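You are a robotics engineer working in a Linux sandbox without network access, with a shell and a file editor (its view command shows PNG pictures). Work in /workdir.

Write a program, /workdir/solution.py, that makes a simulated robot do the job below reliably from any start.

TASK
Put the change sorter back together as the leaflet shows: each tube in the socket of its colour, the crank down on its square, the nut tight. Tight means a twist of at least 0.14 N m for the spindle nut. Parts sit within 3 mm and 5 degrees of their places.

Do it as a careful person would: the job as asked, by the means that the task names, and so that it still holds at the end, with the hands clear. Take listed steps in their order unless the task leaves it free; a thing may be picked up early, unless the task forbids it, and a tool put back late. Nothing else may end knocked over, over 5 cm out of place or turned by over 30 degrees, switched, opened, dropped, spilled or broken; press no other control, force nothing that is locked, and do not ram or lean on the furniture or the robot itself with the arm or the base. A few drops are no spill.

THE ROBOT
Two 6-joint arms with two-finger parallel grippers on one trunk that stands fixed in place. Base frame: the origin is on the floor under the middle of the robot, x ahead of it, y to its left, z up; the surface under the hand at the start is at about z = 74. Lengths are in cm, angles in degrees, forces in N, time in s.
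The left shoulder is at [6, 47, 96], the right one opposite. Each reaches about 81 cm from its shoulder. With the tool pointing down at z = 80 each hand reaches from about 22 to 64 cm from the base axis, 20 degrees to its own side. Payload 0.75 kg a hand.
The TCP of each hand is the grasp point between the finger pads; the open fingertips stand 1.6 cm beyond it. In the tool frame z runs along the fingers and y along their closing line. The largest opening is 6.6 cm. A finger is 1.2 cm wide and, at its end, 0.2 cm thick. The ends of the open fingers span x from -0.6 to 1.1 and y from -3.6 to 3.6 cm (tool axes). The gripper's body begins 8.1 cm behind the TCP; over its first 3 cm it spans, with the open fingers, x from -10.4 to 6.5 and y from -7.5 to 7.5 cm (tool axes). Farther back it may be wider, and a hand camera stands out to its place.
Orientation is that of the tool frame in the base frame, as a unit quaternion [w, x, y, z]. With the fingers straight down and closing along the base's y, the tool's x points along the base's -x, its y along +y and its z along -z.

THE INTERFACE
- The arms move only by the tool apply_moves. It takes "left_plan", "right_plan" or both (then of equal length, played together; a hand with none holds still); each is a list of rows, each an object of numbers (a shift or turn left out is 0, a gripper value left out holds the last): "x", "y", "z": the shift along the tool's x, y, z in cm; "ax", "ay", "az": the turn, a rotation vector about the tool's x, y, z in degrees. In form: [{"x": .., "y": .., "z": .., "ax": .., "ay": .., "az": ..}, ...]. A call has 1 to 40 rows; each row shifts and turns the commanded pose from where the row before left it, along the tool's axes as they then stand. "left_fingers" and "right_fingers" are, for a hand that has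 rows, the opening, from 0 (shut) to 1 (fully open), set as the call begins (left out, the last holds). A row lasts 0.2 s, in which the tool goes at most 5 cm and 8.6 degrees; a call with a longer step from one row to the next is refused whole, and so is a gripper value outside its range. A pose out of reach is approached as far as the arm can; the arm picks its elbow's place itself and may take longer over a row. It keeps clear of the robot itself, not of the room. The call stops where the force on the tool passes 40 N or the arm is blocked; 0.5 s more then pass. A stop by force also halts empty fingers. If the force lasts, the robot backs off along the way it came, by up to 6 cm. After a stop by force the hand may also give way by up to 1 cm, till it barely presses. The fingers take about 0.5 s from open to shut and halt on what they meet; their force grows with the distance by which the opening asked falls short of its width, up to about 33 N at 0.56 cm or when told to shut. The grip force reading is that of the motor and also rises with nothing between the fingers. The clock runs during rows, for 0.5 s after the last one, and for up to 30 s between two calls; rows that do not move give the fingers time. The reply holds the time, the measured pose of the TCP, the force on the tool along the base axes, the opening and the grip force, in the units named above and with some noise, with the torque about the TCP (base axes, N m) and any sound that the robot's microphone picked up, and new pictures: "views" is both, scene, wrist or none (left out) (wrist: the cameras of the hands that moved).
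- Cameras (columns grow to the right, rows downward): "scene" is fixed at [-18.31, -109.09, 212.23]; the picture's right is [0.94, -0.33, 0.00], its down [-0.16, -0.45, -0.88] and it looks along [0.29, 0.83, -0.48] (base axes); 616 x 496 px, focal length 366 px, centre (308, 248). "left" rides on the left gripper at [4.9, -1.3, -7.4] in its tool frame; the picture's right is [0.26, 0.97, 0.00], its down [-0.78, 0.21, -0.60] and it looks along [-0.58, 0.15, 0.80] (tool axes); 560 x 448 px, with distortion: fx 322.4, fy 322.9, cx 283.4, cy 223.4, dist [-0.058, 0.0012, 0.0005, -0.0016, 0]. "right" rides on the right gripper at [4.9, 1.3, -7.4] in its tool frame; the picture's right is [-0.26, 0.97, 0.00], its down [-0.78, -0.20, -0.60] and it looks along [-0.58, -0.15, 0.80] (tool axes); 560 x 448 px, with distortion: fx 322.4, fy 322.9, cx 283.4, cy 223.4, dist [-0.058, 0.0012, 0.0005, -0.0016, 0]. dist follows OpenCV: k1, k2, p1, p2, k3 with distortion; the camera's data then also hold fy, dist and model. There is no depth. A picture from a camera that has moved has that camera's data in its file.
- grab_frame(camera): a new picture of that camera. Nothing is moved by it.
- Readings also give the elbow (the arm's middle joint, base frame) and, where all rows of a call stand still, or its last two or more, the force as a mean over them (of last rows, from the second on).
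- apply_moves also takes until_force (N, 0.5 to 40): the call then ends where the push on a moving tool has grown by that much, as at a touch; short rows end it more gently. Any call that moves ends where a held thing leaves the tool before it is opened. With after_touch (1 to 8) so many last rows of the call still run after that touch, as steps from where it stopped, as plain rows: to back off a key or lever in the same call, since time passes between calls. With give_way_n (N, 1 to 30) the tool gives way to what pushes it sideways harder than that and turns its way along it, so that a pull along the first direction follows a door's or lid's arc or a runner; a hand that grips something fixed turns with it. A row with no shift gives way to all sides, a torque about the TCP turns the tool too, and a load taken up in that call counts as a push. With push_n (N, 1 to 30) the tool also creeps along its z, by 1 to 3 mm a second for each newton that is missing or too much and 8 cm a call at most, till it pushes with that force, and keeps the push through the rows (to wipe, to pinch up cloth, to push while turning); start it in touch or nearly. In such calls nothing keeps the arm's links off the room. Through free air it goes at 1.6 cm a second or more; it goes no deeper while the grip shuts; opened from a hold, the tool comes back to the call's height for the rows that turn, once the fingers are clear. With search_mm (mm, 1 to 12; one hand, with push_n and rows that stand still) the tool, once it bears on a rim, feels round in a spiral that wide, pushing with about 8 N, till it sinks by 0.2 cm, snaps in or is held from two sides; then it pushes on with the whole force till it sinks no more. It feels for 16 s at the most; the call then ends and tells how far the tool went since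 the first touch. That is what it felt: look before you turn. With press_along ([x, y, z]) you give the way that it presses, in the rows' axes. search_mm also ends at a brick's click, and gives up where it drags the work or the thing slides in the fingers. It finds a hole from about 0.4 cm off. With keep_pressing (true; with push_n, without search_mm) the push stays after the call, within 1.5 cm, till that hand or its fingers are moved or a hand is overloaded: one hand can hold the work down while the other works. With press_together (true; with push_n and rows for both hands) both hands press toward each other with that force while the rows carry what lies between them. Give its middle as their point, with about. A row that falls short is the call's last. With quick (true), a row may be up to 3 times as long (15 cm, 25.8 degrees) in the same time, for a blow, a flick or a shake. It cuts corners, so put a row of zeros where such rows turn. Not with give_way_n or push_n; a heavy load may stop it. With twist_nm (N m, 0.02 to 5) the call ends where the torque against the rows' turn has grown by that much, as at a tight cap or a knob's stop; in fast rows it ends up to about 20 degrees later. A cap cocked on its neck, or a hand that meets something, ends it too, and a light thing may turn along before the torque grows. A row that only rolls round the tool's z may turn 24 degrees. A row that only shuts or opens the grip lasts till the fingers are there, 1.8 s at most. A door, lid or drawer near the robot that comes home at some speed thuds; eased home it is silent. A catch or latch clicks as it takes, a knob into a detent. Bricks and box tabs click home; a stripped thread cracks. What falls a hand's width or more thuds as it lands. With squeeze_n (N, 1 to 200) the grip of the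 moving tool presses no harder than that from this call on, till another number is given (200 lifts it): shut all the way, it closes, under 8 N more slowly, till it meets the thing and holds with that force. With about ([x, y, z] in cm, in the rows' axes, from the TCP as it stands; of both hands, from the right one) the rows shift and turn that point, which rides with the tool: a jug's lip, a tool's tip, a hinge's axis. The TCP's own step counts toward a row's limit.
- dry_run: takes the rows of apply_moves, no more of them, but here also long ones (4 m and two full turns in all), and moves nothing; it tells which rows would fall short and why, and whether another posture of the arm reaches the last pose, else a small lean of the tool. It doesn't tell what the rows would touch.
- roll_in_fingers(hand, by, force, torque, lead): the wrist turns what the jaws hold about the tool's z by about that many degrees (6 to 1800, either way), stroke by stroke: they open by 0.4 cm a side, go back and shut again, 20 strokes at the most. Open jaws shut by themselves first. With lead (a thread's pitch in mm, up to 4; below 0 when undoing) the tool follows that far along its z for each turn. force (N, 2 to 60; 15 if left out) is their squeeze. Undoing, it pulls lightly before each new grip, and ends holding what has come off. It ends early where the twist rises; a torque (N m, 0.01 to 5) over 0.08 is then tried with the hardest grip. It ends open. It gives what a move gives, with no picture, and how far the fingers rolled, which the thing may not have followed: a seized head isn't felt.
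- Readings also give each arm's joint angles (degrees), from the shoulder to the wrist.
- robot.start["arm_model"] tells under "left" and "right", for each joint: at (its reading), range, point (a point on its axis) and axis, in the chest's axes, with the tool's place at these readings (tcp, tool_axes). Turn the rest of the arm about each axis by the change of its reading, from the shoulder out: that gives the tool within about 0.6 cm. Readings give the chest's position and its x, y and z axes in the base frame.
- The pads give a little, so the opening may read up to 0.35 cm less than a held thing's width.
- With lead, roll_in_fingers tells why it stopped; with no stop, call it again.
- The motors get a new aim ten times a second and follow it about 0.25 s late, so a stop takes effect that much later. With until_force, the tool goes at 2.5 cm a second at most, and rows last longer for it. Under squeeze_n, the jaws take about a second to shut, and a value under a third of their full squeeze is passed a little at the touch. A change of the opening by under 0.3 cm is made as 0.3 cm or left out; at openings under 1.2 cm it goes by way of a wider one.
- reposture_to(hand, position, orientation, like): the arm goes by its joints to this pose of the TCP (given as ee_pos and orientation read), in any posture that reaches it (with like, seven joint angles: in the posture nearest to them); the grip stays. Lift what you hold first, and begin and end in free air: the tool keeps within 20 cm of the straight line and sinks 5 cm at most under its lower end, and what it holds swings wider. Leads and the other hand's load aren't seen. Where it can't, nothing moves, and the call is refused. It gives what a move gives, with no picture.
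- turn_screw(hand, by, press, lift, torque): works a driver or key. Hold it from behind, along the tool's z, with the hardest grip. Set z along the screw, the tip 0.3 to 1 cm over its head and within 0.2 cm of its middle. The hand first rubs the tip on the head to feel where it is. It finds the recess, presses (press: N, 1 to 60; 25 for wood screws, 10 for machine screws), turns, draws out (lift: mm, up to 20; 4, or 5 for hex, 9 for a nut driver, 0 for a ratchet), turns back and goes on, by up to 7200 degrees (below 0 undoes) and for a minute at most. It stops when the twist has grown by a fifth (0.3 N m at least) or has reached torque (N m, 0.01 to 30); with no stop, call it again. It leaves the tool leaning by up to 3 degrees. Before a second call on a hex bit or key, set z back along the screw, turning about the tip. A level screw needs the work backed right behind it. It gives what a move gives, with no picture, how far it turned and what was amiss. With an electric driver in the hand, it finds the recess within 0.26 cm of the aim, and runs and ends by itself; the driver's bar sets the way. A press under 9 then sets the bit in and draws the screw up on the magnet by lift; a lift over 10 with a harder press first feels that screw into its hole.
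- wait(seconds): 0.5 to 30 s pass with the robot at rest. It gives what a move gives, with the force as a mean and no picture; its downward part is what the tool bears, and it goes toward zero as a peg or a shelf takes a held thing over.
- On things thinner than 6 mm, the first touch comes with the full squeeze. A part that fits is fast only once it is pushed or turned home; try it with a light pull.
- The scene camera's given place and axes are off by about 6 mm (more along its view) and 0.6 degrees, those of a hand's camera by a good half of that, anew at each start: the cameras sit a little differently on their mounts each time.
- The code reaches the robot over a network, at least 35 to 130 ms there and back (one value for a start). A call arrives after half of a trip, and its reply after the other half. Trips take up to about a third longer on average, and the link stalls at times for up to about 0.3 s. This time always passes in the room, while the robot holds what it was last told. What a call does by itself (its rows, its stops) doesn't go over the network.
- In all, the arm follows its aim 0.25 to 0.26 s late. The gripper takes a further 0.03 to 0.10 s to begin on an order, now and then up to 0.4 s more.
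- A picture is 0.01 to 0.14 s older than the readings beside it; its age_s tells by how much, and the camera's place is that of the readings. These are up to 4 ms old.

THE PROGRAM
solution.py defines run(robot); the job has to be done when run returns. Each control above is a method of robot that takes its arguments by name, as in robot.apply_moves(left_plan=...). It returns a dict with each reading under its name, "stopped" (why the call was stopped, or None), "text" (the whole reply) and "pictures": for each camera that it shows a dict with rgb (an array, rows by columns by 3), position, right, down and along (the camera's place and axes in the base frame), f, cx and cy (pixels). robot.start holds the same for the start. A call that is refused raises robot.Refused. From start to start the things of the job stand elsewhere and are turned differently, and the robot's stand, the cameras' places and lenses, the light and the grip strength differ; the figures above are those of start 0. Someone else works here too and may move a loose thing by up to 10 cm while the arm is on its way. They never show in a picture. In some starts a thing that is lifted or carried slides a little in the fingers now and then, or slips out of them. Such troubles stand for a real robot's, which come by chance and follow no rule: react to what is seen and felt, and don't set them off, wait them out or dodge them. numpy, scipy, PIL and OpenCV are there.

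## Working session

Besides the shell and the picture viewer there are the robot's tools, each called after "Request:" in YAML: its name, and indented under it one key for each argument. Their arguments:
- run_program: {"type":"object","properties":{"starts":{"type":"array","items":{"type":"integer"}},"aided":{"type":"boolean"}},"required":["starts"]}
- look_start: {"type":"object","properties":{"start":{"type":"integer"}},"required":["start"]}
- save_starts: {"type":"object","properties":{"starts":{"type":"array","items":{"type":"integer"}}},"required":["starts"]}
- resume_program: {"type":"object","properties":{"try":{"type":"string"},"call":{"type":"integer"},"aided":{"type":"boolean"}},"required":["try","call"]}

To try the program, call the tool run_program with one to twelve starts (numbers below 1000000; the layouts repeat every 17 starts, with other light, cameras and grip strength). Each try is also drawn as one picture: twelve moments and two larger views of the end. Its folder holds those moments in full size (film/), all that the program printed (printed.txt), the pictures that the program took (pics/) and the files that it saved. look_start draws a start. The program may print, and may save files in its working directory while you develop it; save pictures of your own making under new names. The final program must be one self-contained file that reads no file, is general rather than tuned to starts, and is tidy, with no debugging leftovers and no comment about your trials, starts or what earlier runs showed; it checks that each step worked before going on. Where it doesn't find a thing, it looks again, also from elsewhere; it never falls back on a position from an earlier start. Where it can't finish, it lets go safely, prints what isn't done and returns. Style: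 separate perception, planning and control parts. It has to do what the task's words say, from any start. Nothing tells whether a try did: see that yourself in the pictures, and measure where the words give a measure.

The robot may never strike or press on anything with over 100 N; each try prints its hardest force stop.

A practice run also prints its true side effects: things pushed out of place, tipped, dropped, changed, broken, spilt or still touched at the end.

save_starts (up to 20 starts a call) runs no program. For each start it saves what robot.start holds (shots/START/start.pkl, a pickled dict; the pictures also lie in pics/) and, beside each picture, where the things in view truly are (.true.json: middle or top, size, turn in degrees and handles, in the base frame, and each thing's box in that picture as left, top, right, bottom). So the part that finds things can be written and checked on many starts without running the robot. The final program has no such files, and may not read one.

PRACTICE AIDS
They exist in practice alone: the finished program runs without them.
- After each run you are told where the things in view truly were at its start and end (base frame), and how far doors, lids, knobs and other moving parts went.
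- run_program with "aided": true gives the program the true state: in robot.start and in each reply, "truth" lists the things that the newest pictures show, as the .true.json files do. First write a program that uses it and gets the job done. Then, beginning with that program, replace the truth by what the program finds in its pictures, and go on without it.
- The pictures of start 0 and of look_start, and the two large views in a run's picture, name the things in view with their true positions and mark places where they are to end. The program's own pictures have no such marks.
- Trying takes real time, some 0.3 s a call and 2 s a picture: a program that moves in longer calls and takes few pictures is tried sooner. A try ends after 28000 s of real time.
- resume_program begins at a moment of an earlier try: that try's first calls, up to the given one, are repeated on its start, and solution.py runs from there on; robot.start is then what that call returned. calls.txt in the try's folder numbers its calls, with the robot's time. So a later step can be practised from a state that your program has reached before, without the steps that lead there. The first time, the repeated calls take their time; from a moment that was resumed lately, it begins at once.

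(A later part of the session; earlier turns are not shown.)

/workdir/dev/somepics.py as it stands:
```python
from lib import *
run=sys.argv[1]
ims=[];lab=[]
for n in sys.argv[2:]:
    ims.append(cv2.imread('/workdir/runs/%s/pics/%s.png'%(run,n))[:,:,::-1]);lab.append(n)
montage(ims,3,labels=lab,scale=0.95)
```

```bash
cd /workdir && wc -l src/*.py && cat src/j_assembly.py
```

```text
   223 src/a_geometry.py
   218 src/b_parts.py
   166 src/c_robot.py
   245 src/d_perception.py
   628 src/d_world.py
   453 src/e_planning.py
   120 src/f_control.py
   187 src/g_workbench.py
   204 src/h_delivery.py
   205 src/i_tightening.py
   390 src/j_assembly.py
  3039 total


# =============================================================================
# Control: the steps of the job
# =============================================================================

class Assembly:
    """Takes each part to its seat, in the leaflet's order."""

    ATTEMPTS, TRIES_TO_A_GRASP = 16, 3
    SHIELD_TIPS = np.arange(-48, 49, 6)

    def __init__(self, bench):
        self.bench, self.world = bench, bench.world

    def prepare(self):
        for arm in self.bench.arms.values():
            arm.take_over()
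        self.bench.look(*HANDS)
        self.bench.survey()
        self.bench.front = min(self.bench.points_on(name, 200)[:, 0].min() for name in PARTS)

    def is_seated(self, name, seat):
        """Whether a part is, as last seen, down on a seat all round."""
        if not (self.world.knows(name) and self.world.knows(seat.host)) or self.world.holders[name] in HANDS:
            return False
        part, offset = PARTS[name], inverse(seat.pose) @ self.world.pose(name, seat.host)
        offset = shift(z=np.clip(-offset[2, 3], 0, seat.thread)) @ offset
        level = part.key[1][2]
        points = [(0, 0, level), *product(*zip(part.shape.low[:2], part.shape.high[:2]), [level])]
        moves = transform(offset, np.array(points)) - points
        return (np.abs(moves[:, 2]).max() < 0.4 and np.linalg.norm(moves[0]) < 0.5
                and abs(wrap(yaw_of(offset), seat.turns)) < 10)

    def plan(self, name, failures):
        """The transfer that takes a part to its seat, or nearer to it, after these grasps have failed."""
        bench, world, seat = self.bench, self.world, SEATS[name]
        part, pose, obstacles = shunning(PARTS[name], failures), world.pose(name), bench.obstacles(without=[name])
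        linkages, fallen = world.linkages.values(), lean_of(pose) > FALLEN
        any_way = part._replace(grasps=[*part.grasps, *part.righting.grasps])
        if name == 'disc':
            seat = looking_ahead(linkages, world.pose(seat.host), seat, PARTS['crank'], SEATS['crank'])
        task = pose, world.pose(seat.host), seat, obstacles
        if name == 'shield':
            task = linkages, any_way if fallen else part, *task, self.SHIELD_TIPS
            direct = plan_transfer(*task)
            if direct.cost < 25:
                return direct
            best = cheapest([direct, plan_passing(*task)])
            if best.hand is None and fallen:
                return plan_transfer(*task[:3], world.pose('stand'), STAND_SEAT, *task[5:])
            return best
        direct = plan_transfer(linkages, part, *task)
        if direct.cost < 9 and not fallen:
            return direct
        detour = NO_TRANSFER if fallen else plan_relay(linkages, part, *task, bench.random)
        if detour.hand is None and (fallen or direct.hand is None):
            detour = plan_righting(linkages, any_way, pose, obstacles, bench.random)
        return detour if detour.cost + 3 * (not fallen) < direct.cost else direct

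    def take_hold(self, name, transfer):
        """Shuts the fingers on a part; returns its pose in the hand."""
        bench, world, hand, grasp = self.bench, self.world, transfer.hand, transfer.grasp
        arm, linkage, holder = bench.arms[hand], world.linkages[hand], world.holders[name]
        note('pick', name, hand, transfer.cost, 'lean %.0f tip %.0f' % (180 - lean_of(grasp.pose), transfer.tip), transfer.seat and transfer.seat.host)

        def taken():
            return world.pose(name) @ transfer.offset @ tipping(grasp, transfer.tip)

        def tool(back):
            return taken() @ grasp.pose @ shift(z=-back)

        def check(seen):
            if not seen:
                raise Trouble(f'the {name} is not where it was')
            costs = station_costs(linkage, [grasp], taken()[None], LIFT, bench.obstacles(without=[name]), leeway=0.2)
            if np.isinf(costs):
                raise Trouble(f'the {name} has been moved')

        postures = linkage.solve(np.array([tool(APPROACH), tool(0)]))
        if holder not in HANDS:
            bench.make_way(hand, postures)
        if not bench.travel(hand, postures[0], grasp.opening, holder not in HANDS):
            raise Trouble(f'no way to the {name}')
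        seen = name in bench.look(hand)
        bench.vision.misses[name] += not seen
        check(seen)
        bench.glide(hand, tool(3.5))
        bench.look(hand)
        check(not bench.vision.misses[name])
        bench.settle(hand, tool(1.0), 0.15, tries=2)
        bench.glide(hand, tool(0), 0.4, learn=False)
        miss = pose_twist(inverse(world.pose(hand)) @ tool(0)) * [1, 0, 1, 0, 1, 0]
        if transfer.tip:
            if lean_of(world.pose(name)) > FALLEN:
                arm.shut(10)
            x, y, z = ((world.pose(name) @ transfer.offset - taken()) @ grasp.hinge)[:3, 3]
            bench.glide(hand, shift(x, y, max(z, 0)) @ tool(0), 0.5, learn=False)
        arm.shut()
        note('grip', name, arm.opening, grasp.width, miss)
        if not max(grasp.width - 0.6, 0.08) < arm.opening < grasp.width + 0.35:
            bench.vision.misses[name] += 1
            raise Trouble(f'the fingers missed the {name}')
        return twist_pose(miss) @ inverse(grasp.pose)

    def pick(self, name, transfer):
        """Takes hold of a part and lifts it clear."""
        bench, world, hand, grasp = self.bench, self.world, transfer.hand, transfer.grasp
        holder = world.holders[name]
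        world.put(name, hand, self.take_hold(name, transfer), 0)
        pivot = adjoint(shift(*grasp.pose[:3, 3]))
        world.loosen(name, world.play(name, 0.15, 0.04) + pivot @ covariance(0, (0, 0, PARTS[name].swivel)) @ pivot.T)
        if holder in HANDS:
            bench.arms[holder].set_fingers(grasp.opening)
            bench.back_off(holder)
        else:
            way = world.pose(name) @ grasp.hinge if transfer.tip else np.eye(4)
            bench.glide(hand, shift(*LIFT * way[:3, 2]) @ world.pose(hand), 1.0)
        bench.look(hand)

    def pass_on(self, name, meeting, transfer):
        """Holds a part out at this pose, where the other hand takes it."""
        giver = self.world.holders[name]
        if not self.bench.travel(giver, self.world.linkages[giver].solve(meeting @ self.world.pose(giver, name))):
            raise Trouble(f'no way to pass the {name} on')
        self.bench.look(giver)
        self.pick(name, transfer)

    def change_hands(self, name):
        """Passes a held part to the other hand, for a better grasp; tells if there was a way."""
        world, hand, seat = self.world, self.world.holders[name], SEATS[name]
        transfer = plan_meeting(world.linkages[hand], [Transfer(0, hand, grasp_on(world, name))],
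                                world.linkages[OTHER_HAND[hand]], PARTS[name], world.pose(seat.host), seat,
                                self.bench.obstacles(without=[name]), 60)
        note('change hands', name, transfer.cost)
        if transfer.passing:
            self.pass_on(name, *transfer.passing)
        return bool(transfer.passing)

    def deliver(self, name, seat):
        """Takes a held part to a seat; if its grasp is no good for that, back to the table or to the other hand."""
        delivery = Delivery(self.bench, name, seat)
        if np.isinf(delivery.cost):
            delivery = Delivery(self.bench, name, self.parking(name))
        if np.isinf(delivery.cost) and self.change_hands(name):
            return
        delivery.approach()
        checkpoint('hover ' + name)
        try:
            delivery.insert()
        except Trouble as trouble:
            note('trouble in seat', trouble)
            if self.grips(delivery.hand, name):
                delivery.rise_to(rise_over(delivery.seat))
                raise
        delivery.release()
        self.confirm(delivery)

    def confirm(self, delivery):
        """Looks, if need be from several sides, whether a part has gone into its place."""
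        bench, name = self.bench, delivery.name
        seen = name in bench.look(*delivery.cameras)
        for hand in (delivery.hand, OTHER_HAND[delivery.hand], delivery.hand):
            note('released', name, seen, pose_twist(delivery.offset()), self.is_seated(name, delivery.seat))
            if seen and (delivery.seat.host == 'table' or self.is_seated(name, delivery.seat)):
                return
            delivery.expect(0.5)
            seen = bench.inspect(hand, name)
        if not seen:
            bench.vision.lose(name)

    def parking(self, name, as_it_hangs=False):
        """A seat where a held part can be left, the right way up or just as it hangs."""
        if name == 'shield' and not as_it_hangs:
            return STAND_SEAT
        part, pose, obstacles = PARTS[name], self.world.pose(name), self.bench.obstacles(without=[name])
        seats = table_seats(part, (*part.righting.tilts, *part.righting.sides), obstacles, self.bench.random, 20,
                            shift(*-pose[:3, 3]) @ pose if as_it_hangs else np.eye(4))
        linkage = self.world.linkages[self.world.holders[name]]
        parked = plan_set_down(linkage, grasp_on(self.world, name), seats, obstacles)
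        if np.isinf(parked.cost):
            raise Trouble(f'no room to set the {name} down')
        return parked.seat

    def grips(self, hand, name):
        thinnest = min(grasp.width for grasp in (*PARTS[name].grasps, *PARTS[name].righting.grasps))
        return self.bench.arms[hand].opening > max(thinnest - 0.6, 0.08)

    def recover(self):
        """Brings the hands, and what is known of them, back to a safe state."""
        bench, world = self.bench, self.world
        for hand, arm in bench.arms.items():
            arm.hold()
            for name in bench.held(hand):
                if not self.grips(hand, name):
                    bench.vision.lose(name)
            room = bench.obstacles().arm_clearance(world.linkages[hand], arm.joints, bench.carried(hand))
            if room < 1.5 and not bench.held(hand):
                arm.set_fingers(min(arm.opening + 1.0, FULL_OPENING))
                bench.back_off(hand)

    def drag(self, drag):
        """Draws the base along by one of its posts."""
        bench, world, hand = self.bench, self.world, drag.transfer.hand
        bench.make_way(hand, world.linkages[hand].solve(drag.places @ drag.transfer.grasp.pose))
        self.take_hold('base', drag.transfer)
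        grip = world.pose(hand, 'base')
        try:
            if gap(world.pose('base'), drag.places[0])[0] > 0.8:
                raise Trouble('the base has been moved')
            tools = world.pose('base') @ inverse(drag.places[0]) @ drag.places @ grip
            bench.arms[hand].follow(bench.reach(hand, tools), learn=False)
            note('dragged', pose_twist(inverse(tools[-1]) @ world.pose(hand)), bench.arms[hand].reply[hand + '_force'])
            bench.glide(hand, world.pose(hand), learn=False)
        finally:
            world.put('base', 'table', upright(world.pose(hand) @ inverse(grip)), on_table(1.0, 5))
            bench.arms[hand].set_fingers(drag.transfer.grasp.opening)
            bench.back_off(hand)
        if not bench.inspect(hand, 'base'):
            bench.vision.lose('base')
        note('base', world.knows('base') and pose_twist(inverse(drag.places[-1]) @ world.pose('base')))

    def clear_away(self, name, places):
        """Moves a part to a spot on the table that the base does not pass on its way through these places."""
        obstacles = self.bench.obstacles(without=[name])
        # Hung under the table, the base takes up the spots and hinders no hand.
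        obstacles.bodies += [(PARTS['base'].shape, place @ DOWN) for place in places[::-3]]
        transfer = plan_righting(self.world.linkages.values(), PARTS[name], self.world.pose(name),
                                 obstacles, self.bench.random)
        if transfer.hand is None:
            raise Trouble(f'no room for the {name}')
        self.pick(name, transfer)
        self.deliver(name, transfer.seat)

    def load(self):
        """The base and the parts on it, by name, as bodies in its frame."""
        return {name: (PARTS[name].shape, self.world.pose(name, 'base')) for name in self.world.parts()
                if 'base' in (name, self.world.holders[name])}

    def move_base(self, ease):
        """Draws the base nearer and round if this measure of its pose is below 0."""
        bench, world = self.bench, self.world
        for _ in range(self.ATTEMPTS):
            try:
                bench.survey()
                note('facing', world.pose('base')[:2, 3], yaw_of(world.pose('base')), ease(world.pose('base')))
                if ease(world.pose('base')) > 0:
                    return
                for name in bench.held('left') + bench.held('right'):
                    self.deliver(name, self.parking(name))
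                bench.survey()
                load = self.load()
                loose = {name: (PARTS[name].shape, world.pose(name)) for name in SEATS if name not in (*load, 'shield')}
                drag = plan_drag(world.linkages.values(), world.pose('base'), ease, load.values(), loose,
                                 bench.obstacles(without=[*load, *loose]))
                if drag.places is None:
                    return
                if drag.blockers:
                    self.clear_away(drag.blockers[0], drag.places)
                else:
                    self.drag(drag)
            except Trouble as trouble:
                print(f'While moving the base: {trouble}.')
                note('trouble', trouble)
                self.recover()

    def bring_within_reach(self, name):
        """Looks again at a part that offers no grasp and, if it lies on the base, moves the base for it."""
        bench, world, part = self.bench, self.world, PARTS[name]
        hand = 'left' if world.pose(name)[1, 3] > 0 else 'right'
        if not any(bench.inspect(hand, name) for _ in range(2)):
            return bench.vision.lose(name)
        middle = transform(world.pose(name, 'base'), part.shape.centre[None])[0]
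        if (np.abs(middle) < PARTS['base'].shape.high).all() and 'rail' not in bench.vision.fitted:
            world.hand_over(name, 'base', 0)
            others = Obstacles(0, [body for other, body in self.load().items() if other != name])
            self.move_base(ease_of_rider(world.linkages.values(), part, world.pose(name, 'base'), others))

    def find_square(self):
        """Looks how the disc stands, since it turns freely on the spindle."""
        bench, world = self.bench, self.world
        points = transform(world.pose('disc'), HUB_SQUARE.samples)
        hands = sorted(HANDS, key=lambda hand: np.linalg.norm(world.pose(hand)[:3, 3] - points[0]))
        for hand, may_stay in zip([*hands[:1], *hands], (True, False, False)):
            if bench.view(hand, points, np.ones(len(points)), NEAR_VIEW._replace(may_stay=may_stay)):
                bench.look(hand)
                if bench.vision.find_square(bench.pictures[0]):
                    return

    def refit_tubes(self):
        """Sets in again any tube that has been knocked in its socket, for as long as the rail is not on."""
        bench, vision = self.bench, self.bench.vision
        for name in TUBES:
            if (name in vision.fitted and self.world.holders.get('rail') != 'base' and vision.misses[name]
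                    and not any(bench.inspect(hand, name) for hand in HANDS) and vision.misses[name] > 1):
                print(f'The {name} is no longer in its place.')
                del vision.fitted[name]
                vision.lose(name)
                self.fit(name)

    def fit(self, name):
        """Works on a part, from wherever it is found to be, until it is seen in its seat."""
        bench, world, seat, tries, failures = self.bench, self.world, SEATS[name], 0, []
        for _ in range(self.ATTEMPTS):
            try:
                if not any(map(bench.held, HANDS)):
                    self.refit_tubes()
                bench.survey()
                if self.is_seated(name, SEATS[name]):
                    world.hand_over(name, SEATS[name].host, 0)
                    if SEATS[name].thread:
                        Tightening(bench).run()
                    bench.vision.fitted[name] = world.pose(name, 'base')
                    return
                if name in TUBES:
                    self.move_base(ease_of_seats)
                if world.holders[name] not in HANDS:
                    if name == 'crank':
                        self.find_square()
                    transfer = self.plan(name, failures)
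                    if transfer.hand is None:
                        self.bring_within_reach(name)
                        raise Trouble('there was no grasp for it')
                    seat, tries = transfer.seat, 0
                    failures.append(transfer.grasp)
                    self.pick(name, transfer)
                    failures.clear()
                    if transfer.passing:
                        self.pass_on(name, *transfer.passing)
                if tries:
                    world.unsettle(0.3)
                tries += 1
                self.deliver(name, seat if tries <= self.TRIES_TO_A_GRASP else self.parking(name))
            except Trouble as trouble:
                print(f'While fitting the {name}: {trouble}.')
                note('trouble', trouble)
                self.recover()
        raise Defeat(f'the {name} could not be fitted')

    def centre_crank(self):
        """Puts the crank square on the disc again if it has been turned since it was fitted."""
        turned = yaw_of(inverse(self.bench.vision.fitted['crank']) @ self.world.pose('crank', 'base'))
        note('crank turned', turned)
        for _ in range(3 if abs(turned) > 2 else 0):
            try:
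                self.bench.survey()
                return Centring(self.bench).run()
            except Trouble as trouble:
                print(f'While centring the crank: {trouble}.')
                self.recover()

    def withdraw(self):
        """Sets down what the hands still hold, and takes them clear of the work."""
        self.bench.wary = False
        for attempt in range(5):
            try:
                self.recover()
                for hand in HANDS:
                    for name in self.bench.held(hand):
                        self.deliver(name, self.parking(name, attempt > 1))
                if not any(map(self.bench.held, HANDS)) and all([self.bench.rest(hand) for hand in HANDS]):
                    return
            except Trouble as trouble:
                print(f'While clearing the hands: {trouble}.')

    def run(self):
        """Does the job as far as it can; returns the parts that are not fitted."""
        pending = list(SEATS)
        try:
            self.prepare()
            checkpoint('surveyed')
            self.move_base(ease_of_seats)
            pending[:len(TUBES)] = plan_order(self.world.linkages.values(), self.world.pose('base'))
            for name in list(pending):
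                self.fit(name)
                pending.remove(name)
                checkpoint('done ' + name)
            self.centre_crank()
            for hand in HANDS:
                self.bench.inspect(hand, 'base')
        except (Trouble, Defeat) as reason:
            print(f'Stopped: {reason}.')
        self.withdraw()
        return [name for name, seat in SEATS.items()
                if name in pending or self.bench.vision.misses[name] > 2 or not self.is_seated(name, seat)]


def run(robot):
    undone = Assembly(Workbench(robot)).run()
    print('Not done: ' + ', '.join(undone) + '.' if undone else 'The change sorter is together and its nut is tight.')
```

```bash
cd /workdir/dev && python3 somepics.py 077_start469 007_left 010_left 013_left 171_left 174_left 176_left 181_left 185_left 240_left
```

```text
(no output)
```

View /workdir/v/a.png

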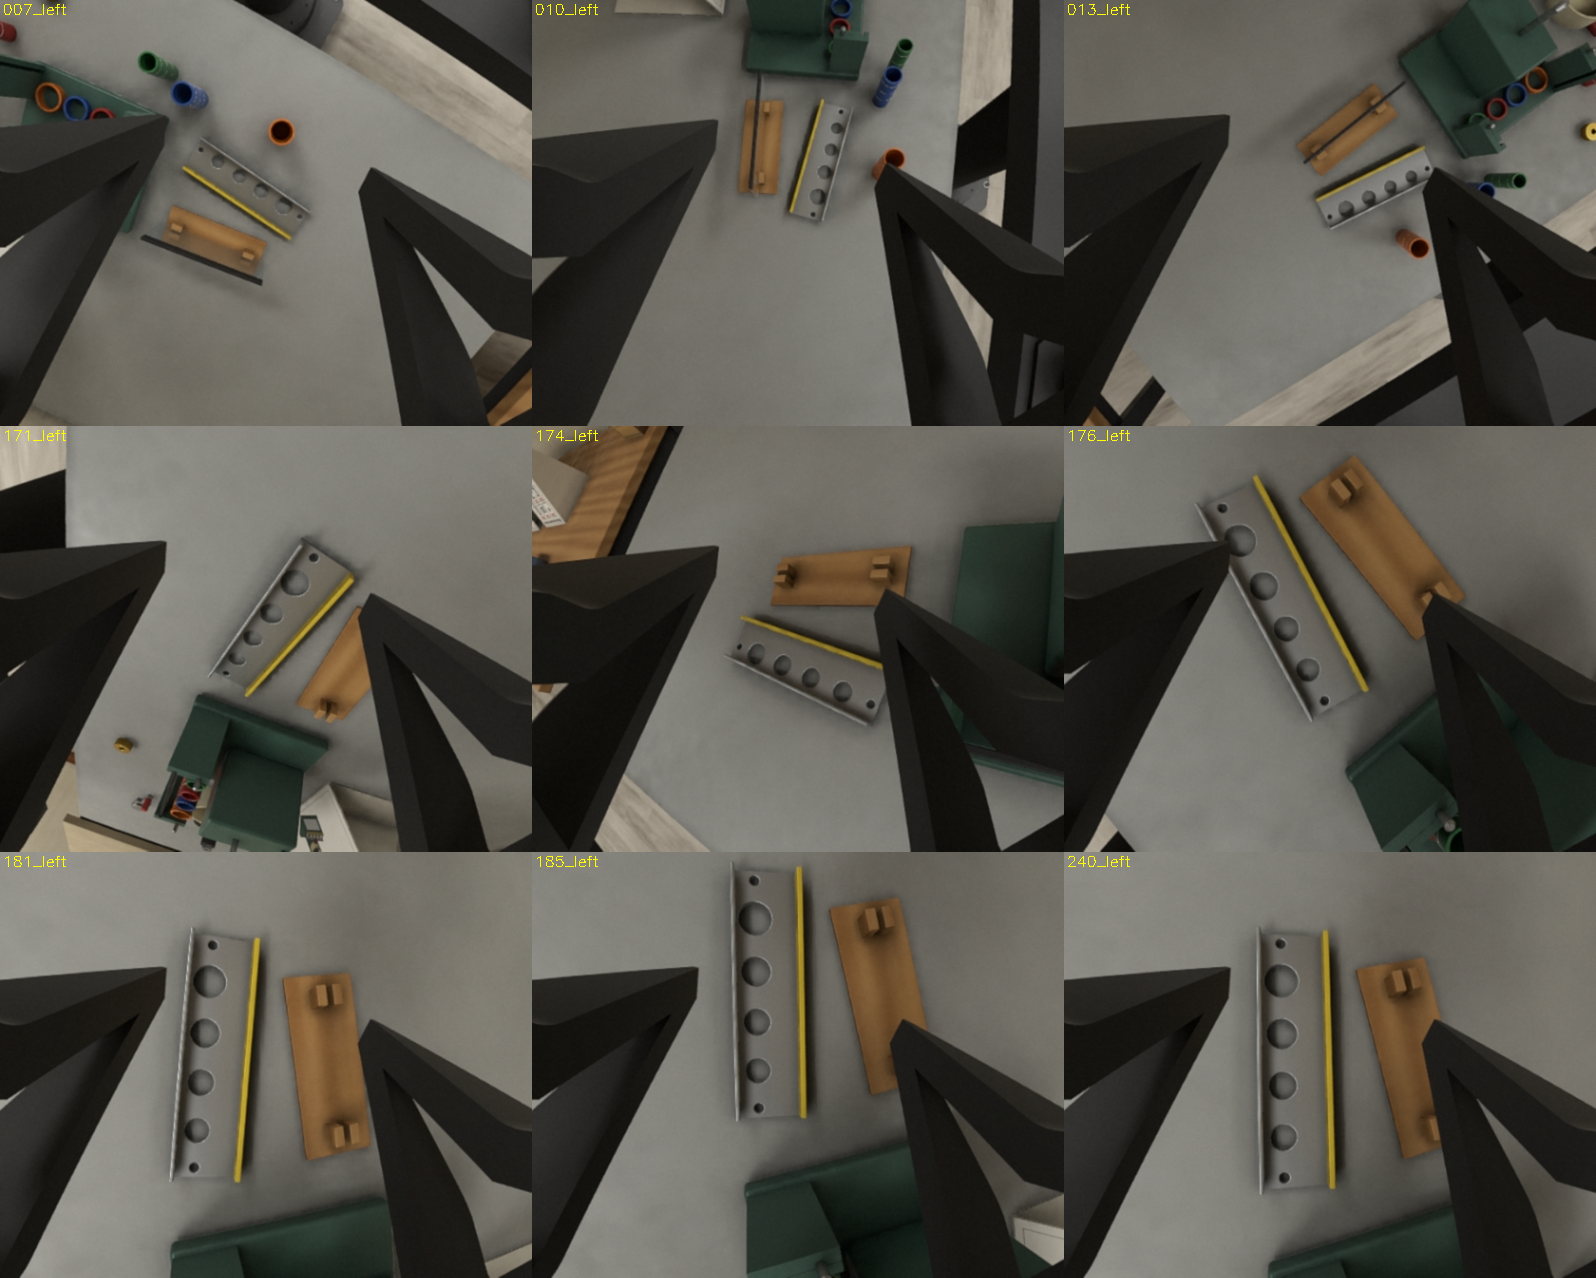

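```bash
cd /workdir && cat src/d_world.py
```

```text
# =============================================================================
# Perception: where the hands and the parts truly are
# =============================================================================

TABLE_LEVEL = 74.0
WORK_AREA = np.array([[16, -56], [86, 62]])
LEAFLET = Shape(9, Box((70, 100), (-60, 18), (0, 27), GLASS))      # the room at the back that it may take up
TABLE_SPOTS = np.array([(x, y, 0) for x in np.arange(19, 83, 3.0) for y in np.arange(-52, 58, 3.0)])


def covariance(lengths, angles):
    """Covariance of a twist with these standard deviations."""
    return np.diag(np.r_[np.broadcast_to(lengths, 3), np.radians(np.broadcast_to(angles, 3))] ** 2)


def on_table(length, angle, pose=np.eye(4)):
    """Covariance of a part at this pose that may slide and turn on the table."""
    tilt = 0.05 if is_standing(pose) else 3
    carry = np.kron(np.eye(2), pose[:3, :3].T)
    return carry @ covariance((length, length, tilt / 20), (tilt, tilt, angle)) @ carry.T


def upright(pose):
    """The pose stood upright at z = 0."""
    return shift(*pose[:2, 3]) @ turn('z', yaw_of(pose))


def is_standing(pose):
    """Whether a part at this pose over the table stands on it as it should."""
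    return lean_of(pose) < 5 and abs(pose[2, 3]) < 0.2


class World:
    """A Kalman filter over the errors of both arms and the poses of the parts.

    Each pose is kept in the frame of its holder: the table, a hand or another part.
    """

    OFFSETS = np.array([1.3, 0.6, 0.6, 2.7, 2.2, 3.2])
    GIVE = np.array([0, 0.4, 0.6, 0.3, 0.3, 0])
    FLEX = np.array([0.1, 0.1, 0.12, 0.15, 0.15, 0.15])
    FLEX_TRAVEL = 40.0
    MODEL_ERROR = covariance(0.012, 0.12)
    TIP_ERROR = covariance((1.0, 1.0, 0.25), 90)       # how far the TCP is from where it is read

    def __init__(self, start):
        cameras = [hand + ' camera' for hand in HANDS]
        sizes = {**dict.fromkeys(HANDS, 18), **dict.fromkeys(['table', *cameras, *PARTS], 6)}
        ends = np.cumsum(list(sizes.values()))
        self.slots = {name: slice(end - size, end) for (name, size), end in zip(sizes.items(), ends)}
        self.spread = np.zeros((ends[-1],) * 2)
        self.linkages = {hand: Linkage(hand) for hand in HANDS}
        self.holders, self.poses, self.joints, self.openings = {}, {}, {}, {}
        self.put('table', None, shift(z=TABLE_LEVEL), covariance((0, 0, 0.3), 0))
        for hand, camera in zip(HANDS, cameras):
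            self.put(camera, hand, CAMERA_MOUNT[hand], covariance(0.25, 0.4))
            self.joints[hand] = read_joints(hand, start)
            self._block(hand)[:] = np.diag(np.r_[self.OFFSETS, self.GIVE, self.FLEX] ** 2)
            self.observe(None, hand, self.pose(hand), np.linalg.inv(self.TIP_ERROR))
        self.read(start)

    def _block(self, name):
        return self.spread[self.slots[name], self.slots[name]]

    def _map(self, name, rows):
        """Makes the errors of one name this linear function of all the errors."""
        change = np.eye(len(self.spread))
        change[self.slots[name]] = rows
        self.spread = change @ self.spread @ change.T

    def read(self, reply):
        """Takes in the readings of a reply."""
        for hand in HANDS:
            joints = read_joints(hand, reply)
            kept = np.exp(-np.abs(joints - self.joints[hand]).max() / self.FLEX_TRAVEL)
            self.linkages[hand].errors[2] *= kept
            self._map(hand, np.eye(len(self.spread))[self.slots[hand]] * np.repeat([1, 1, kept], 6)[:, None])
            self._block(hand)[12:, 12:] += np.diag(self.FLEX ** 2) * (1 - kept ** 2)
            self.joints[hand], self.openings[hand] = joints, reply[hand + '_gripper_width']

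    def locate(self, name):
        """A pose in the base frame, and the twist there that each of the errors gives it."""
        motion = np.zeros((6, len(self.spread)))
        if name is None:
            return np.eye(4), motion
        if name in HANDS:
            frames, pose = self.linkages[name].chain(self.joints[name])
            twists = joint_twists(frames)
            motion[:, self.slots[name]] = np.hstack([twists, twists * joint_loads(self.joints[name]), twists])
        else:
            holder, motion = self.locate(self.holders[name])
            pose = holder @ self.poses[name]
            motion[:, self.slots[name]] = adjoint(pose)
        return pose, motion

    def between(self, frame, name):
        """A pose in the frame of another, and the twist in its own axes that each error gives it."""
        (origin, origin_motion), (pose, motion) = self.locate(frame), self.locate(name)
        return inverse(origin) @ pose, adjoint(inverse(pose)) @ (motion - origin_motion)

    def pose(self, name, frame=None):
        return self.between(frame, name)[0]

    def doubt(self, name, frame=None):
        """Covariance of a pose in the frame of another."""
        motion = self.between(frame, name)[1]
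        return motion @ self.spread @ motion.T

    def knows(self, name):
        """Whether the place of a thing, and of all that holds it, is known."""
        return name is None or name in HANDS or (name in self.holders and self.knows(self.holders[name]))

    def parts(self):
        return [name for name in PARTS if self.knows(name)]

    def put(self, name, holder, pose, spread):
        self.holders[name], self.poses[name] = holder, pose
        self._map(name, 0)
        self._block(name)[:] = spread

    def forget(self, name):
        del self.holders[name], self.poses[name]

    def loosen(self, name, spread):
        self._block(name)[:] += spread

    def unsettle(self, share):
        """Doubts the arms' errors and the base's place anew, by this share of the doubt at the start."""
        for hand in HANDS:
            self._block(hand)[:6, :6] += np.diag(share * self.OFFSETS) ** 2
        self.loosen('table', covariance((0, 0, 0.3 * share), 0))
        self.loosen('base', on_table(share, 3 * share))

    def play(self, name, slide, give=0.0):
        """Covariance of how a held part slides and swings on the pads, and how they give."""
        carry = adjoint(inverse(self.poses[name]) @ shift(*PAD_MIDDLE))
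        return carry @ covariance((slide, give, slide), (10 * give, 25 * slide, 10 * give)) @ carry.T

    def hand_over(self, name, holder, spread):
        """Gives a part, where it is, to another holder."""
        self.poses[name], motion = self.between(holder, name)
        self.holders[name] = holder
        self._map(name, motion)
        self.loosen(name, spread)

    def observe(self, frame, name, pose, information, gradient=0):
        """Takes in what is known of a pose in the frame of another."""
        total, identity = np.zeros(len(self.spread)), np.eye(len(self.spread))
        for _ in range(3):
            estimate, motion = self.between(frame, name)
            pull = motion.T @ (gradient - information @ pose_twist(inverse(pose) @ estimate))
            damping = np.linalg.inv(identity + self.spread @ motion.T @ information @ motion)
            step = damping @ (self.spread @ pull - total)
            total += step
            for hand in HANDS:
                self.linkages[hand].errors += step[self.slots[hand]].reshape(3, 6)
            for body in self.poses:
                self.poses[body] = self.poses[body] @ twist_pose(step[self.slots[body]])
        spread = damping @ self.spread
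        self.spread = (spread + spread.T) / 2

    def take_in(self, hand, name, sighting, error=MODEL_ERROR):
        """Takes in a sighting by a hand's camera, which may be off by an error of this covariance."""
        share = np.linalg.inv(np.eye(6) + sighting.information @ error)
        self.observe(hand + ' camera', name, sighting.pose, share @ sighting.information, share @ sighting.gradient)

    def balls(self, hand):
        """Centres and radii of balls that cover an arm, without its fingers."""
        return self.linkages[hand].balls(self.joints[hand], BODY_BALLS)


def is_good(seen):
    return seen is not None and seen.edges > 0.42 and seen.colours > np.interp(seen.edges, [0.45, 0.6], [0.5, 0.25])


def is_bad(seen):
    if seen.shown < 0.55:
        return seen.shown > 0.3 and seen.edges < 0.25
    return seen.edges < 0.4 or (seen.edges < 0.55 and seen.colours < 0.25)


def worth_of(seen):
    return seen.edges * seen.colours * seen.shown ** 0.3


def bearing_error(shape, pose):
    """Covariance of a sighting of a body at this pose in a camera's frame, of which only the bearing is trusted."""
    middle, error = shift(*shape.centre), covariance(0.05, 3)
    sight = inverse(pose @ middle)[:3, 3]
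    error[:3, :3] += np.outer(sight, sight) * 0.03 ** 2
    return adjoint(middle) @ error @ adjoint(middle).T


def in_line_with(shape, pose, bodies):
    """Those of the bodies, in a camera's frame, that may hide some of a body at this pose."""
    middle, chosen = transform(pose, shape.centre[None])[0], []
    for body, place in bodies:
        centre = transform(place, body.centre[None])[0]
        nearest = middle * np.clip(centre @ middle / (middle @ middle), 0, 1)
        if np.linalg.norm(centre - nearest) < shape.radius + body.radius:
            chosen.append((body, place))
    return chosen


class Search:
    """Seeks a lost part in any pose, on the table or on other things, in pictures from different places."""

    # camera: its pose over the table; rays: to the patches of the part's key colour; areas: theirs, at 1 cm;
    # channels: how blue the bare table looks, the saturation and the brightness, each by a telling difference.
    View = namedtuple('View', 'picture camera rays areas channels')
    # host: what holds the part, if it has fallen into a seat, else the table.
    Fit = namedtuple('Fit', 'worth pose host sure')
    CAMERA_ERROR, GUESS_ERROR = covariance(0.12, 0.3), covariance(0.3, 4)

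    def __init__(self, world, name, random):
        self.world, self.part, self.random = world, PARTS[name], random
        self.seats = [SEATS[name], STAND_SEAT] if name == 'shield' else [SEATS[name]]
        self.origin = self.focus = transform(world.pose(name, 'table'), self.part.shape.centre[None])[0]
        self.views, self.bodies, self.leads = [], [], []
        rolls = range(0, 360 if self.part.symmetry == 360 else 181, 30)
        pitches = (0, -22, 22) if self.part.symmetry > 90 else (0,)
        self.turns = np.array([turn('z', yaw) @ turn('y', pitch) @ turn('x', roll)
                               for yaw, pitch, roll in product(range(0, 360, 20), pitches, rolls)])

    def likely_places(self, count):
        """Points over the table, round and under the focus, at which to look for the part."""
        return np.c_[self.random.normal(self.focus[:2], 4.5, (count, 2)),
                     self.random.uniform(1, self.focus[2] + 2, count)]

    def others(self, view, pose):
        """The known parts that may hide the lost one at this pose, in the camera's frame."""
        table = inverse(view.camera)
        return in_line_with(self.part.shape, table @ pose, [(shape, table @ place) for shape, place in self.bodies])

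    def room(self, points):
        """Least distance from the points to the table and to the known parts."""
        return min(points[:, 2].min(),
                   *(shape.distance(transform(inverse(pose), points)).min() for shape, pose in self.bodies))

    def is_borne(self, fit):
        """Whether the part would rest on something at the pose of this fit."""
        points = transform(fit.pose, self.part.shape.edges[:, :3])
        room, *lowered = (self.room(points - [0, 0, drop]) for drop in (0, 0.3, 0.6, 1.0))
        return abs(room) < 0.5 and (fit.host != 'table' or min(lowered) < room - 0.1)

    def view_of(self, picture):
        camera = self.world.pose(picture.hand + ' camera', 'table')
        bare = np.isinf(picture.cover).astype(np.uint8)
        for shape, pose in self.bodies:
            points = transform(inverse(camera) @ pose, shape.samples)
            if unit(points)[:, 2].max() > 0.55:
                cv2.fillConvexPoly(bare, cv2.convexHull(picture.lens.project(points).astype(np.int32)), 0)
        bare = cv2.erode(bare, np.ones((7, 7), np.uint8))
        middles, areas = (np.concatenate([column[:6] for column in columns]) for columns in
                          zip(picture.blobs(self.part.key[0]), picture.blobs(self.part.key[0], bare)))
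        red, green, blue = cv2.split(cv2.GaussianBlur(picture.image, (0, 0), 1.5))
        channels = cv2.merge([np.where(bare, (blue - red) / (red + green + blue + 1e-3), np.nan) / 0.012,
                              picture.hsv[..., 1] / 0.06, np.log(picture.hsv[..., 2] + 0.02) / 0.5])
        return self.View(picture, camera, unit(picture.lens.rays(middles)) @ camera[:3, :3].T,
                         areas / picture.lens.focal.prod(), channels)

    def seeds(self):
        """Points, with their covariances, at which the newest rays cross earlier ones; the likeliest first."""
        new, slack, crossings = self.views[0], self.part.key[2] + 0.2, []
        for old in self.views[1:]:
            eyes = np.array([new.camera[:3, 3], old.camera[:3, 3]])
            for i, j in product(range(len(new.rays)), range(len(old.rays))):
                rays = np.array([new.rays[i], old.rays[j]])
                across = np.eye(3) - rays[:, None] * rays[:, :, None]
                doubt = np.linalg.pinv(across.sum(0))
                point = doubt @ np.einsum('kij,kj->i', across, eyes)
                miss = np.linalg.norm(across[0] @ (point - eyes[0]))
                shares = np.array([new.areas[i], old.areas[j]]) * ((point - eyes) ** 2).sum(1) / self.part.patch
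                if (rays[0] @ rays[1] < 0.98 and miss < 1.5 * slack and -2 < point[2] < 24 and shares.max() > 0.1
                        and (point[:2] > WORK_AREA[0] - 5).all() and (point[:2] < WORK_AREA[1] + 5).all()):
                    cost = (miss / slack + np.abs(np.log(shares)).mean() + abs(self.room(point[None]) - 1.5) / 3
                            + np.linalg.norm((point - self.origin)[:2]) / 12)
                    crossings.append((cost, point, doubt * slack ** 2))
        seeds = []
        for _, point, doubt in sorted(crossings, key=lambda crossing: crossing[0]):
            if all(np.linalg.norm(point - other) > 2 * slack for other, _ in seeds):
                seeds.append((point, doubt))
        return seeds[:3]

    def marks_worth(self, view, pose):
        """How well a picture shows the marks of the part at this pose; below 0 if they are lacking."""
        lens, pose, worth = view.picture.lens, inverse(view.camera) @ pose, 0
        for channel, higher, lower, normals in self.part.marks:
            points = transform(pose, np.array([higher, lower]))
            shown = (((unit(inverse(pose)[:3, 3] - higher) * normals).sum(1) > 0.4)
                     & lens.sees(points, view.picture.cover).all(0))
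            first, second = sample(view.channels, lens.project(points))[..., channel]
< truncated lines 295-381 >
...np.isinf(cover)], 0), cover)

    def cover(self, hand):
        """Depth of the robot at each pixel of a hand's camera."""
        world, camera = self.world, hand + ' camera'
        centres, radii = world.balls(OTHER_HAND[hand])
        return self.lenses[hand].cover([(world.pose(each, camera), world.openings[each]) for each in HANDS], 3,
                                       zip(transform(inverse(world.pose(camera)), centres), radii))

    def calibrate(self, picture):
        """Finds how the camera sits on its hand from the empty fingers."""
        world, hand = self.world, picture.hand
        fingers, expected = Fingers(world.openings[hand]), world.pose(hand, hand + ' camera')
        spread = world.doubt(hand, hand + ' camera') + World.MODEL_ERROR
        picture.cover = np.full_like(picture.cover, np.inf)
        pose, _ = seek_outline(fingers, expected, spread, picture, (), self.random)
        sighting = fit_outline(fingers, pose, expected, spread, picture, (), (12, 6, 3))
        if sighting and sighting.edges > 0.5:
            world.take_in(hand, hand, sighting)
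        picture.cover = self.cover(hand)

    def others(self, picture, name, pose):
        """The parts that may hide some of a part at this pose, in the camera's frame."""
        world = self.world
        places = {other: world.pose(other, picture.hand + ' camera') for other in world.parts() if other != name}
        places.update({other: pose @ world.poses[other] for other in world.poses if world.holders[other] == name})
        return in_line_with(PARTS[name].shape, pose, [(PARTS[other].shape, place) for other, place in places.items()])

    def sight(self, picture, name, slack=0, aside=np.eye(4)):
        """Fits a known part to the picture, near where it is thought to be or so far aside from there."""
        camera, shape = picture.hand + ' camera', PARTS[name].shape
        expected = self.world.pose(name, camera) @ aside
        spread = self.world.doubt(name, camera) + 4 * World.MODEL_ERROR + slack
        others = self.others(picture, name, expected)
        pose, score = seek_outline(shape, expected, spread, picture, others, self.random)
        return fit_outline(shape, pose, expected, spread, picture, others) if np.isfinite(score) else None

    def take_in(self, picture, name, seen):
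        error = bearing_error(PARTS[name].shape, seen.pose) if self.rough else World.MODEL_ERROR
        self.world.take_in(picture.hand, name, seen, error)

    def track(self, picture, name):
        """Follows a part; tells if it is where it should be, or None if the picture cannot tell."""
        world = self.world
        if np.linalg.norm(world.pose(name, picture.hand + ' camera')[:3, 3]) > 62:
            return None
        seen = self.sight(picture, name)
        if seen is None or seen.shown < 0.12:
            return None
        if name not in self.fitted and (seen.edges < 0.58 or not is_good(seen)):
            holder = world.holders[name]
            slack = (world.play(name, 0.3, 0.03) if holder in HANDS else
                     on_table(0.8, 6, world.poses[name]) if holder == 'table' else covariance(0.35, 5))
            loose = self.sight(picture, name, slack)
            if is_good(loose) and loose.shown > 0.3 and loose.edges > seen.edges + 0.09:
                world.loosen(name, slack)
                seen = loose
        if world.holders[name] in HANDS and not is_good(seen):
            seen = self.find_swung(picture, name, seen) or seen
        if name not in self.fitted and (name == 'rail' or (name == 'shield' and world.holders[name] != 'base')):
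            seen = self.find_slid(picture, name, seen) or seen
        if name == 'crank' and name in self.fitted and is_bad(seen):
            seen = self.find_turned_crank(picture) or seen
        self.log.append((picture.hand, name, seen))
        if is_good(seen):
            self.take_in(picture, name, seen)
            return True
        return False if is_bad(seen) and (seen.shown > 0.55 or not self.is_loose(name)) else None

    def is_loose(self, name):
        return name in SEATS and self.world.holders.get(name) == 'table'

    def find_swung(self, picture, name, seen):
        """Seeks a held part all round the axis of the pads; returns a far better sighting."""
        world = self.world
        held, slack = world.poses[name], world.play(name, 0.3, 0.03)
        swings = inverse(held) @ about(PAD_MIDDLE, turn('y', np.arange(-100, 101, 20))) @ held
        sightings = [self.sight(picture, name, slack, swing) for swing in swings]
        swung = max(filter(is_good, sightings), key=worth_of, default=seen)
        if swung.shown < 0.4 or swung.edges < 0.6 or swung.colours < 0.8 or worth_of(swung) < 2 * worth_of(seen):
            return None
        angle = pose_twist(world.pose(picture.hand + ' camera', world.holders[name]) @ swung.pose @ inverse(held))[4]
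        note('swung', name, np.degrees(angle), seen[3:], swung[3:])
        world.poses[name] = about(PAD_MIDDLE, turn('y', np.degrees(angle))) @ held
        world.loosen(name, world.play(name, 0.3, 0.03))
        return swung

    def find_slid(self, picture, name, seen):
        """Seeks a long part along its length, which most of its edges do not tell; returns a far better sighting."""
        world, slack = self.world, covariance((0.6, 0.15, 0.05), (0.3, 1, 2))
        here = max(filter(None, [seen, self.sight(picture, name, slack)]), key=worth_of)
        sightings = [self.sight(picture, name, slack, shift(x)) for x in np.arange(-9, 10, 1.5) if x]
        slid = max(filter(is_good, sightings), key=worth_of, default=here)
        if slid.colours < 0.8 or slid.edges < max(here.edges + 0.07, 0.55) or worth_of(slid) < 1.22 * worth_of(here):
            return None
        slide = (world.pose(picture.hand + ' camera', name) @ slid.pose)[0, 3]
        note('slid', name, slide, here[3:], slid[3:])
        world.poses[name] = world.poses[name] @ shift(slide)
        world.loosen(name, slack)
        return slid

    def find_turned_crank(self, picture):
        """Seeks the crank all round the spindle, and turns the disc to suit; returns its sighting, if it is sure."""
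        world, slack = self.world, covariance(0, (0, 0, 6))
        sightings = [self.sight(picture, 'crank', slack, turn('z', angle)) for angle in range(0, 360, 12)]
        seen = max(filter(is_good, sightings), key=worth_of, default=None)
        if seen is None or seen.shown < 0.3 or seen.edges < 0.52 or seen.colours < 0.7:
            return None
        angle = yaw_of(world.pose(picture.hand + ' camera', 'crank') @ seen.pose)
        note('crank found', angle, seen.shown, seen.edges, seen.colours)
        world.poses['disc'] = world.poses['disc'] @ turn('z', angle)
        world.loosen('disc', slack)
        return seen

    def find_square(self, picture):
        """Finds how the disc is turned on the spindle, by its square; tells if the picture leaves no doubt."""
        world, camera = self.world, picture.hand + ' camera'
        pose, spread = world.pose('disc', camera), world.doubt('disc', camera) + covariance(0.06, (0.3, 0.3, 2))
        others = self.others(picture, 'disc', pose)
        sightings = [fit_outline(HUB_SQUARE, guess, guess, spread, picture, others)
                     for guess in pose @ turn('z', np.arange(-45, 45, 6))]
        turns = [(seen.edges, yaw_of(inverse(pose) @ seen.pose)) for seen in sightings if seen and seen.shown > 0.6]
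        edges, angle = max(turns, default=(0, 0))
        note('square', picture.hand, edges, angle, max([e for e, a in turns if abs(wrap(a - angle, 90)) > 7], default=0))
        if edges < 0.5 or any(other > edges - 0.12 for other, yaw in turns if abs(wrap(yaw - angle, 90)) > 7):
            return False
        world.poses['disc'] = world.poses['disc'] @ turn('z', angle)
        return True

    def seeds(self, picture, name, level):
        """Places at this level over the table, not yet taken, at which the picture shows a part's key colour."""
        world, colour = self.world, PARTS[name].key[0]
        camera = world.pose(picture.hand + ' camera', 'table')
        middles, areas = picture.blobs(colour)
        rays = picture.lens.rays(middles) @ camera[:3, :3].T
        depths = (level - camera[2, 3]) / np.minimum(rays[:, 2], -1e-3)
        places = camera[:3, 3] + depths[:, None] * rays
        shares = areas * (depths / picture.lens.focal[0]) ** 2 / PARTS[name].patch
        usable = ((depths < 70) & (shares > 0.15) & (shares < 3.5)
                  & ((places[:, :2] > WORK_AREA[0]) & (places[:, :2] < WORK_AREA[1])).all(1)
                  & (LEAFLET.distance(places + [0, 0, 5]) > -3))        # it has pictures of the parts
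        for other in world.parts():
            if other != name:
                local, shape = transform(world.pose('table', other), places), PARTS[other].shape
                usable &= ((local < shape.low - 0.3) | (local > shape.high + 0.3))[:, :2].any(1)
        return places[usable][:4]

    def guesses(self, picture, name):
        """Poses on the table near which a part may stand; one that was lost may not have moved."""
        part, key = PARTS[name], np.array(PARTS[name].key[1])
        for place, yaw in product(self.seeds(picture, name, key[2]), range(0, part.symmetry, 20)):
            yield shift(*place) @ turn('z', yaw) @ shift(*-key)
        if name in self.last_poses:
            yield upright(self.last_poses[name])

    def discover(self, picture, name):
        """The best sighting of a part anywhere on the table."""
        part, camera = PARTS[name], picture.hand + ' camera'
        table, table_doubt = self.world.pose('table', camera), self.world.doubt('table', camera)
        key, slack, guesses = shift(*part.key[1]), part.key[2], []
        for guess in self.guesses(picture, name):
            carry, ray = adjoint(inverse(guess)), unit(inverse(table @ guess @ key)[:3, 3])
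            free = carry @ table_doubt @ carry.T + on_table(30, 9, guess)
            across = (np.eye(3) - np.outer(ray, ray)) @ adjoint(inverse(key))[:3] / slack
            spread = np.linalg.inv(np.linalg.inv(free) + across.T @ across)
            others = self.others(picture, name, table @ guess)
            guesses.append((*seek_outline(part.shape, table @ guess, spread, picture, others, self.random),
                            spread, others))
        sightings = []
        for pose, _, spread, others in sorted(guesses, key=lambda guess: -guess[1])[:3]:
            pose, _ = seek_outline(part.shape, pose, spread / 3, picture, others, self.random)
            sightings.append(fit_outline(part.shape, pose, pose, spread, picture, others))
        return max(filter(None, sightings), key=worth_of, default=None)

    def find(self, picture, name):
        """Seeks a part anywhere on the table; tells if it was found."""
        world, seen = self.world, self.discover(picture, name)
        shown, colours = (0.4, 0.5) if name == 'base' else (0.8, 0.7)
        if not is_good(seen) or seen.shown < shown or seen.colours < colours:
            return False
        world.put(name, 'table', upright(world.pose(picture.hand + ' camera', 'table') @ seen.pose), on_table(20, 30))
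        self.take_in(picture, name, seen)
        return True

    def retrieve(self, picture, name):
        """Goes on with the search for a lost part; tells if it was found."""
        standing, camera = self.discover(picture, name), self.world.pose(picture.hand + ' camera', 'table')
        fit = self.searches[name].add(picture, [camera @ standing.pose] if is_good(standing) else [])
        if fit:
            if fit.host == 'table' and is_standing(fit.pose):
                self.world.put(name, 'table', upright(fit.pose), on_table(0.3, 3))
            else:
                self.world.put(name, fit.host, self.world.pose('table', fit.host) @ fit.pose, covariance(0.2, 2.5))
            del self.searches[name]
            note('found', name, fit.host, fit.pose[:3, 3], 'z', fit.pose[:3, 2], 'yaw', yaw_of(fit.pose), fit.worth)
        return bool(fit)

    def lose(self, name):
        """Forgets where a part is; one that can be picked up may have come to lie in any pose."""
        note('lose', name)
        world = self.world
        poses = {each: world.pose(each) for each in world.parts()}
        if name in SEATS:
            self.searches[name] = Search(world, name, self.random)
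        world.forget(name)
        self.last_poses.update({each: pose for each, pose in poses.items() if not world.knows(each)})
        self.misses[name] = 0

    def read(self, picture):
        """Follows the known parts and seeks the missing ones; tells of each if it was seen, or None if in doubt."""
        world, verdicts = self.world, {}
        for name in PARTS:
            if world.knows(name):
                verdicts[name] = self.track(picture, name)
            elif name not in (*world.poses, *self.searches) and (name == 'base' or world.knows('base')):
                verdicts[name] = self.find(picture, name) or None
        for name in list(self.searches) if world.knows('base') else ():
            verdicts[name] = self.retrieve(picture, name) or None
        return verdicts

    def update(self, pictures):
        """Reads the pictures of one look; returns the names of the parts that were seen."""
        readings = [(picture.hand, *item) for picture in pictures for item in self.read(picture).items()]
        askew = {self.world.holders[name] for _, name, verdict in readings if verdict is False}
        verdicts = {}
        for hand, name, verdict in readings:
            # What hangs askew in a hand may hide any of the loose parts from its camera.
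            unsure = verdict is False and hand in askew and self.is_loose(name)
            verdicts.setdefault(name, []).append(None if unsure else verdict)
        if 'rail' in self.fitted and any(verdicts.get('rail', ())):
            for name in ('base', *TUBES):       # the rail shows where these are, which it largely hides
                verdicts[name].append(True)
        for name, verdict in verdicts.items():
            self.misses[name] = 0 if any(verdict) else self.misses[name] + verdict.count(False)
        return {name for name, verdict in verdicts.items() if any(verdict)}

    def get_bearings(self, reply, pictures):
        """Reads the pictures of one of the first looks; after the last, all of them again and in full trust."""
        for picture in pictures:
            self.calibrate(picture)
        self.first_looks.append((reply, [picture.hand for picture in pictures]))
        seen = self.update(pictures)
        if len(self.first_looks) == self.ROUGH_LOOKS:
            self.rough, self.misses = False, dict.fromkeys(PARTS, 0)
            for reply, hands in self.first_looks:
                self.world.read(reply)
                seen = self.update([self.develop(hand, reply['pictures'][hand]) for hand in hands])
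        return seen
```

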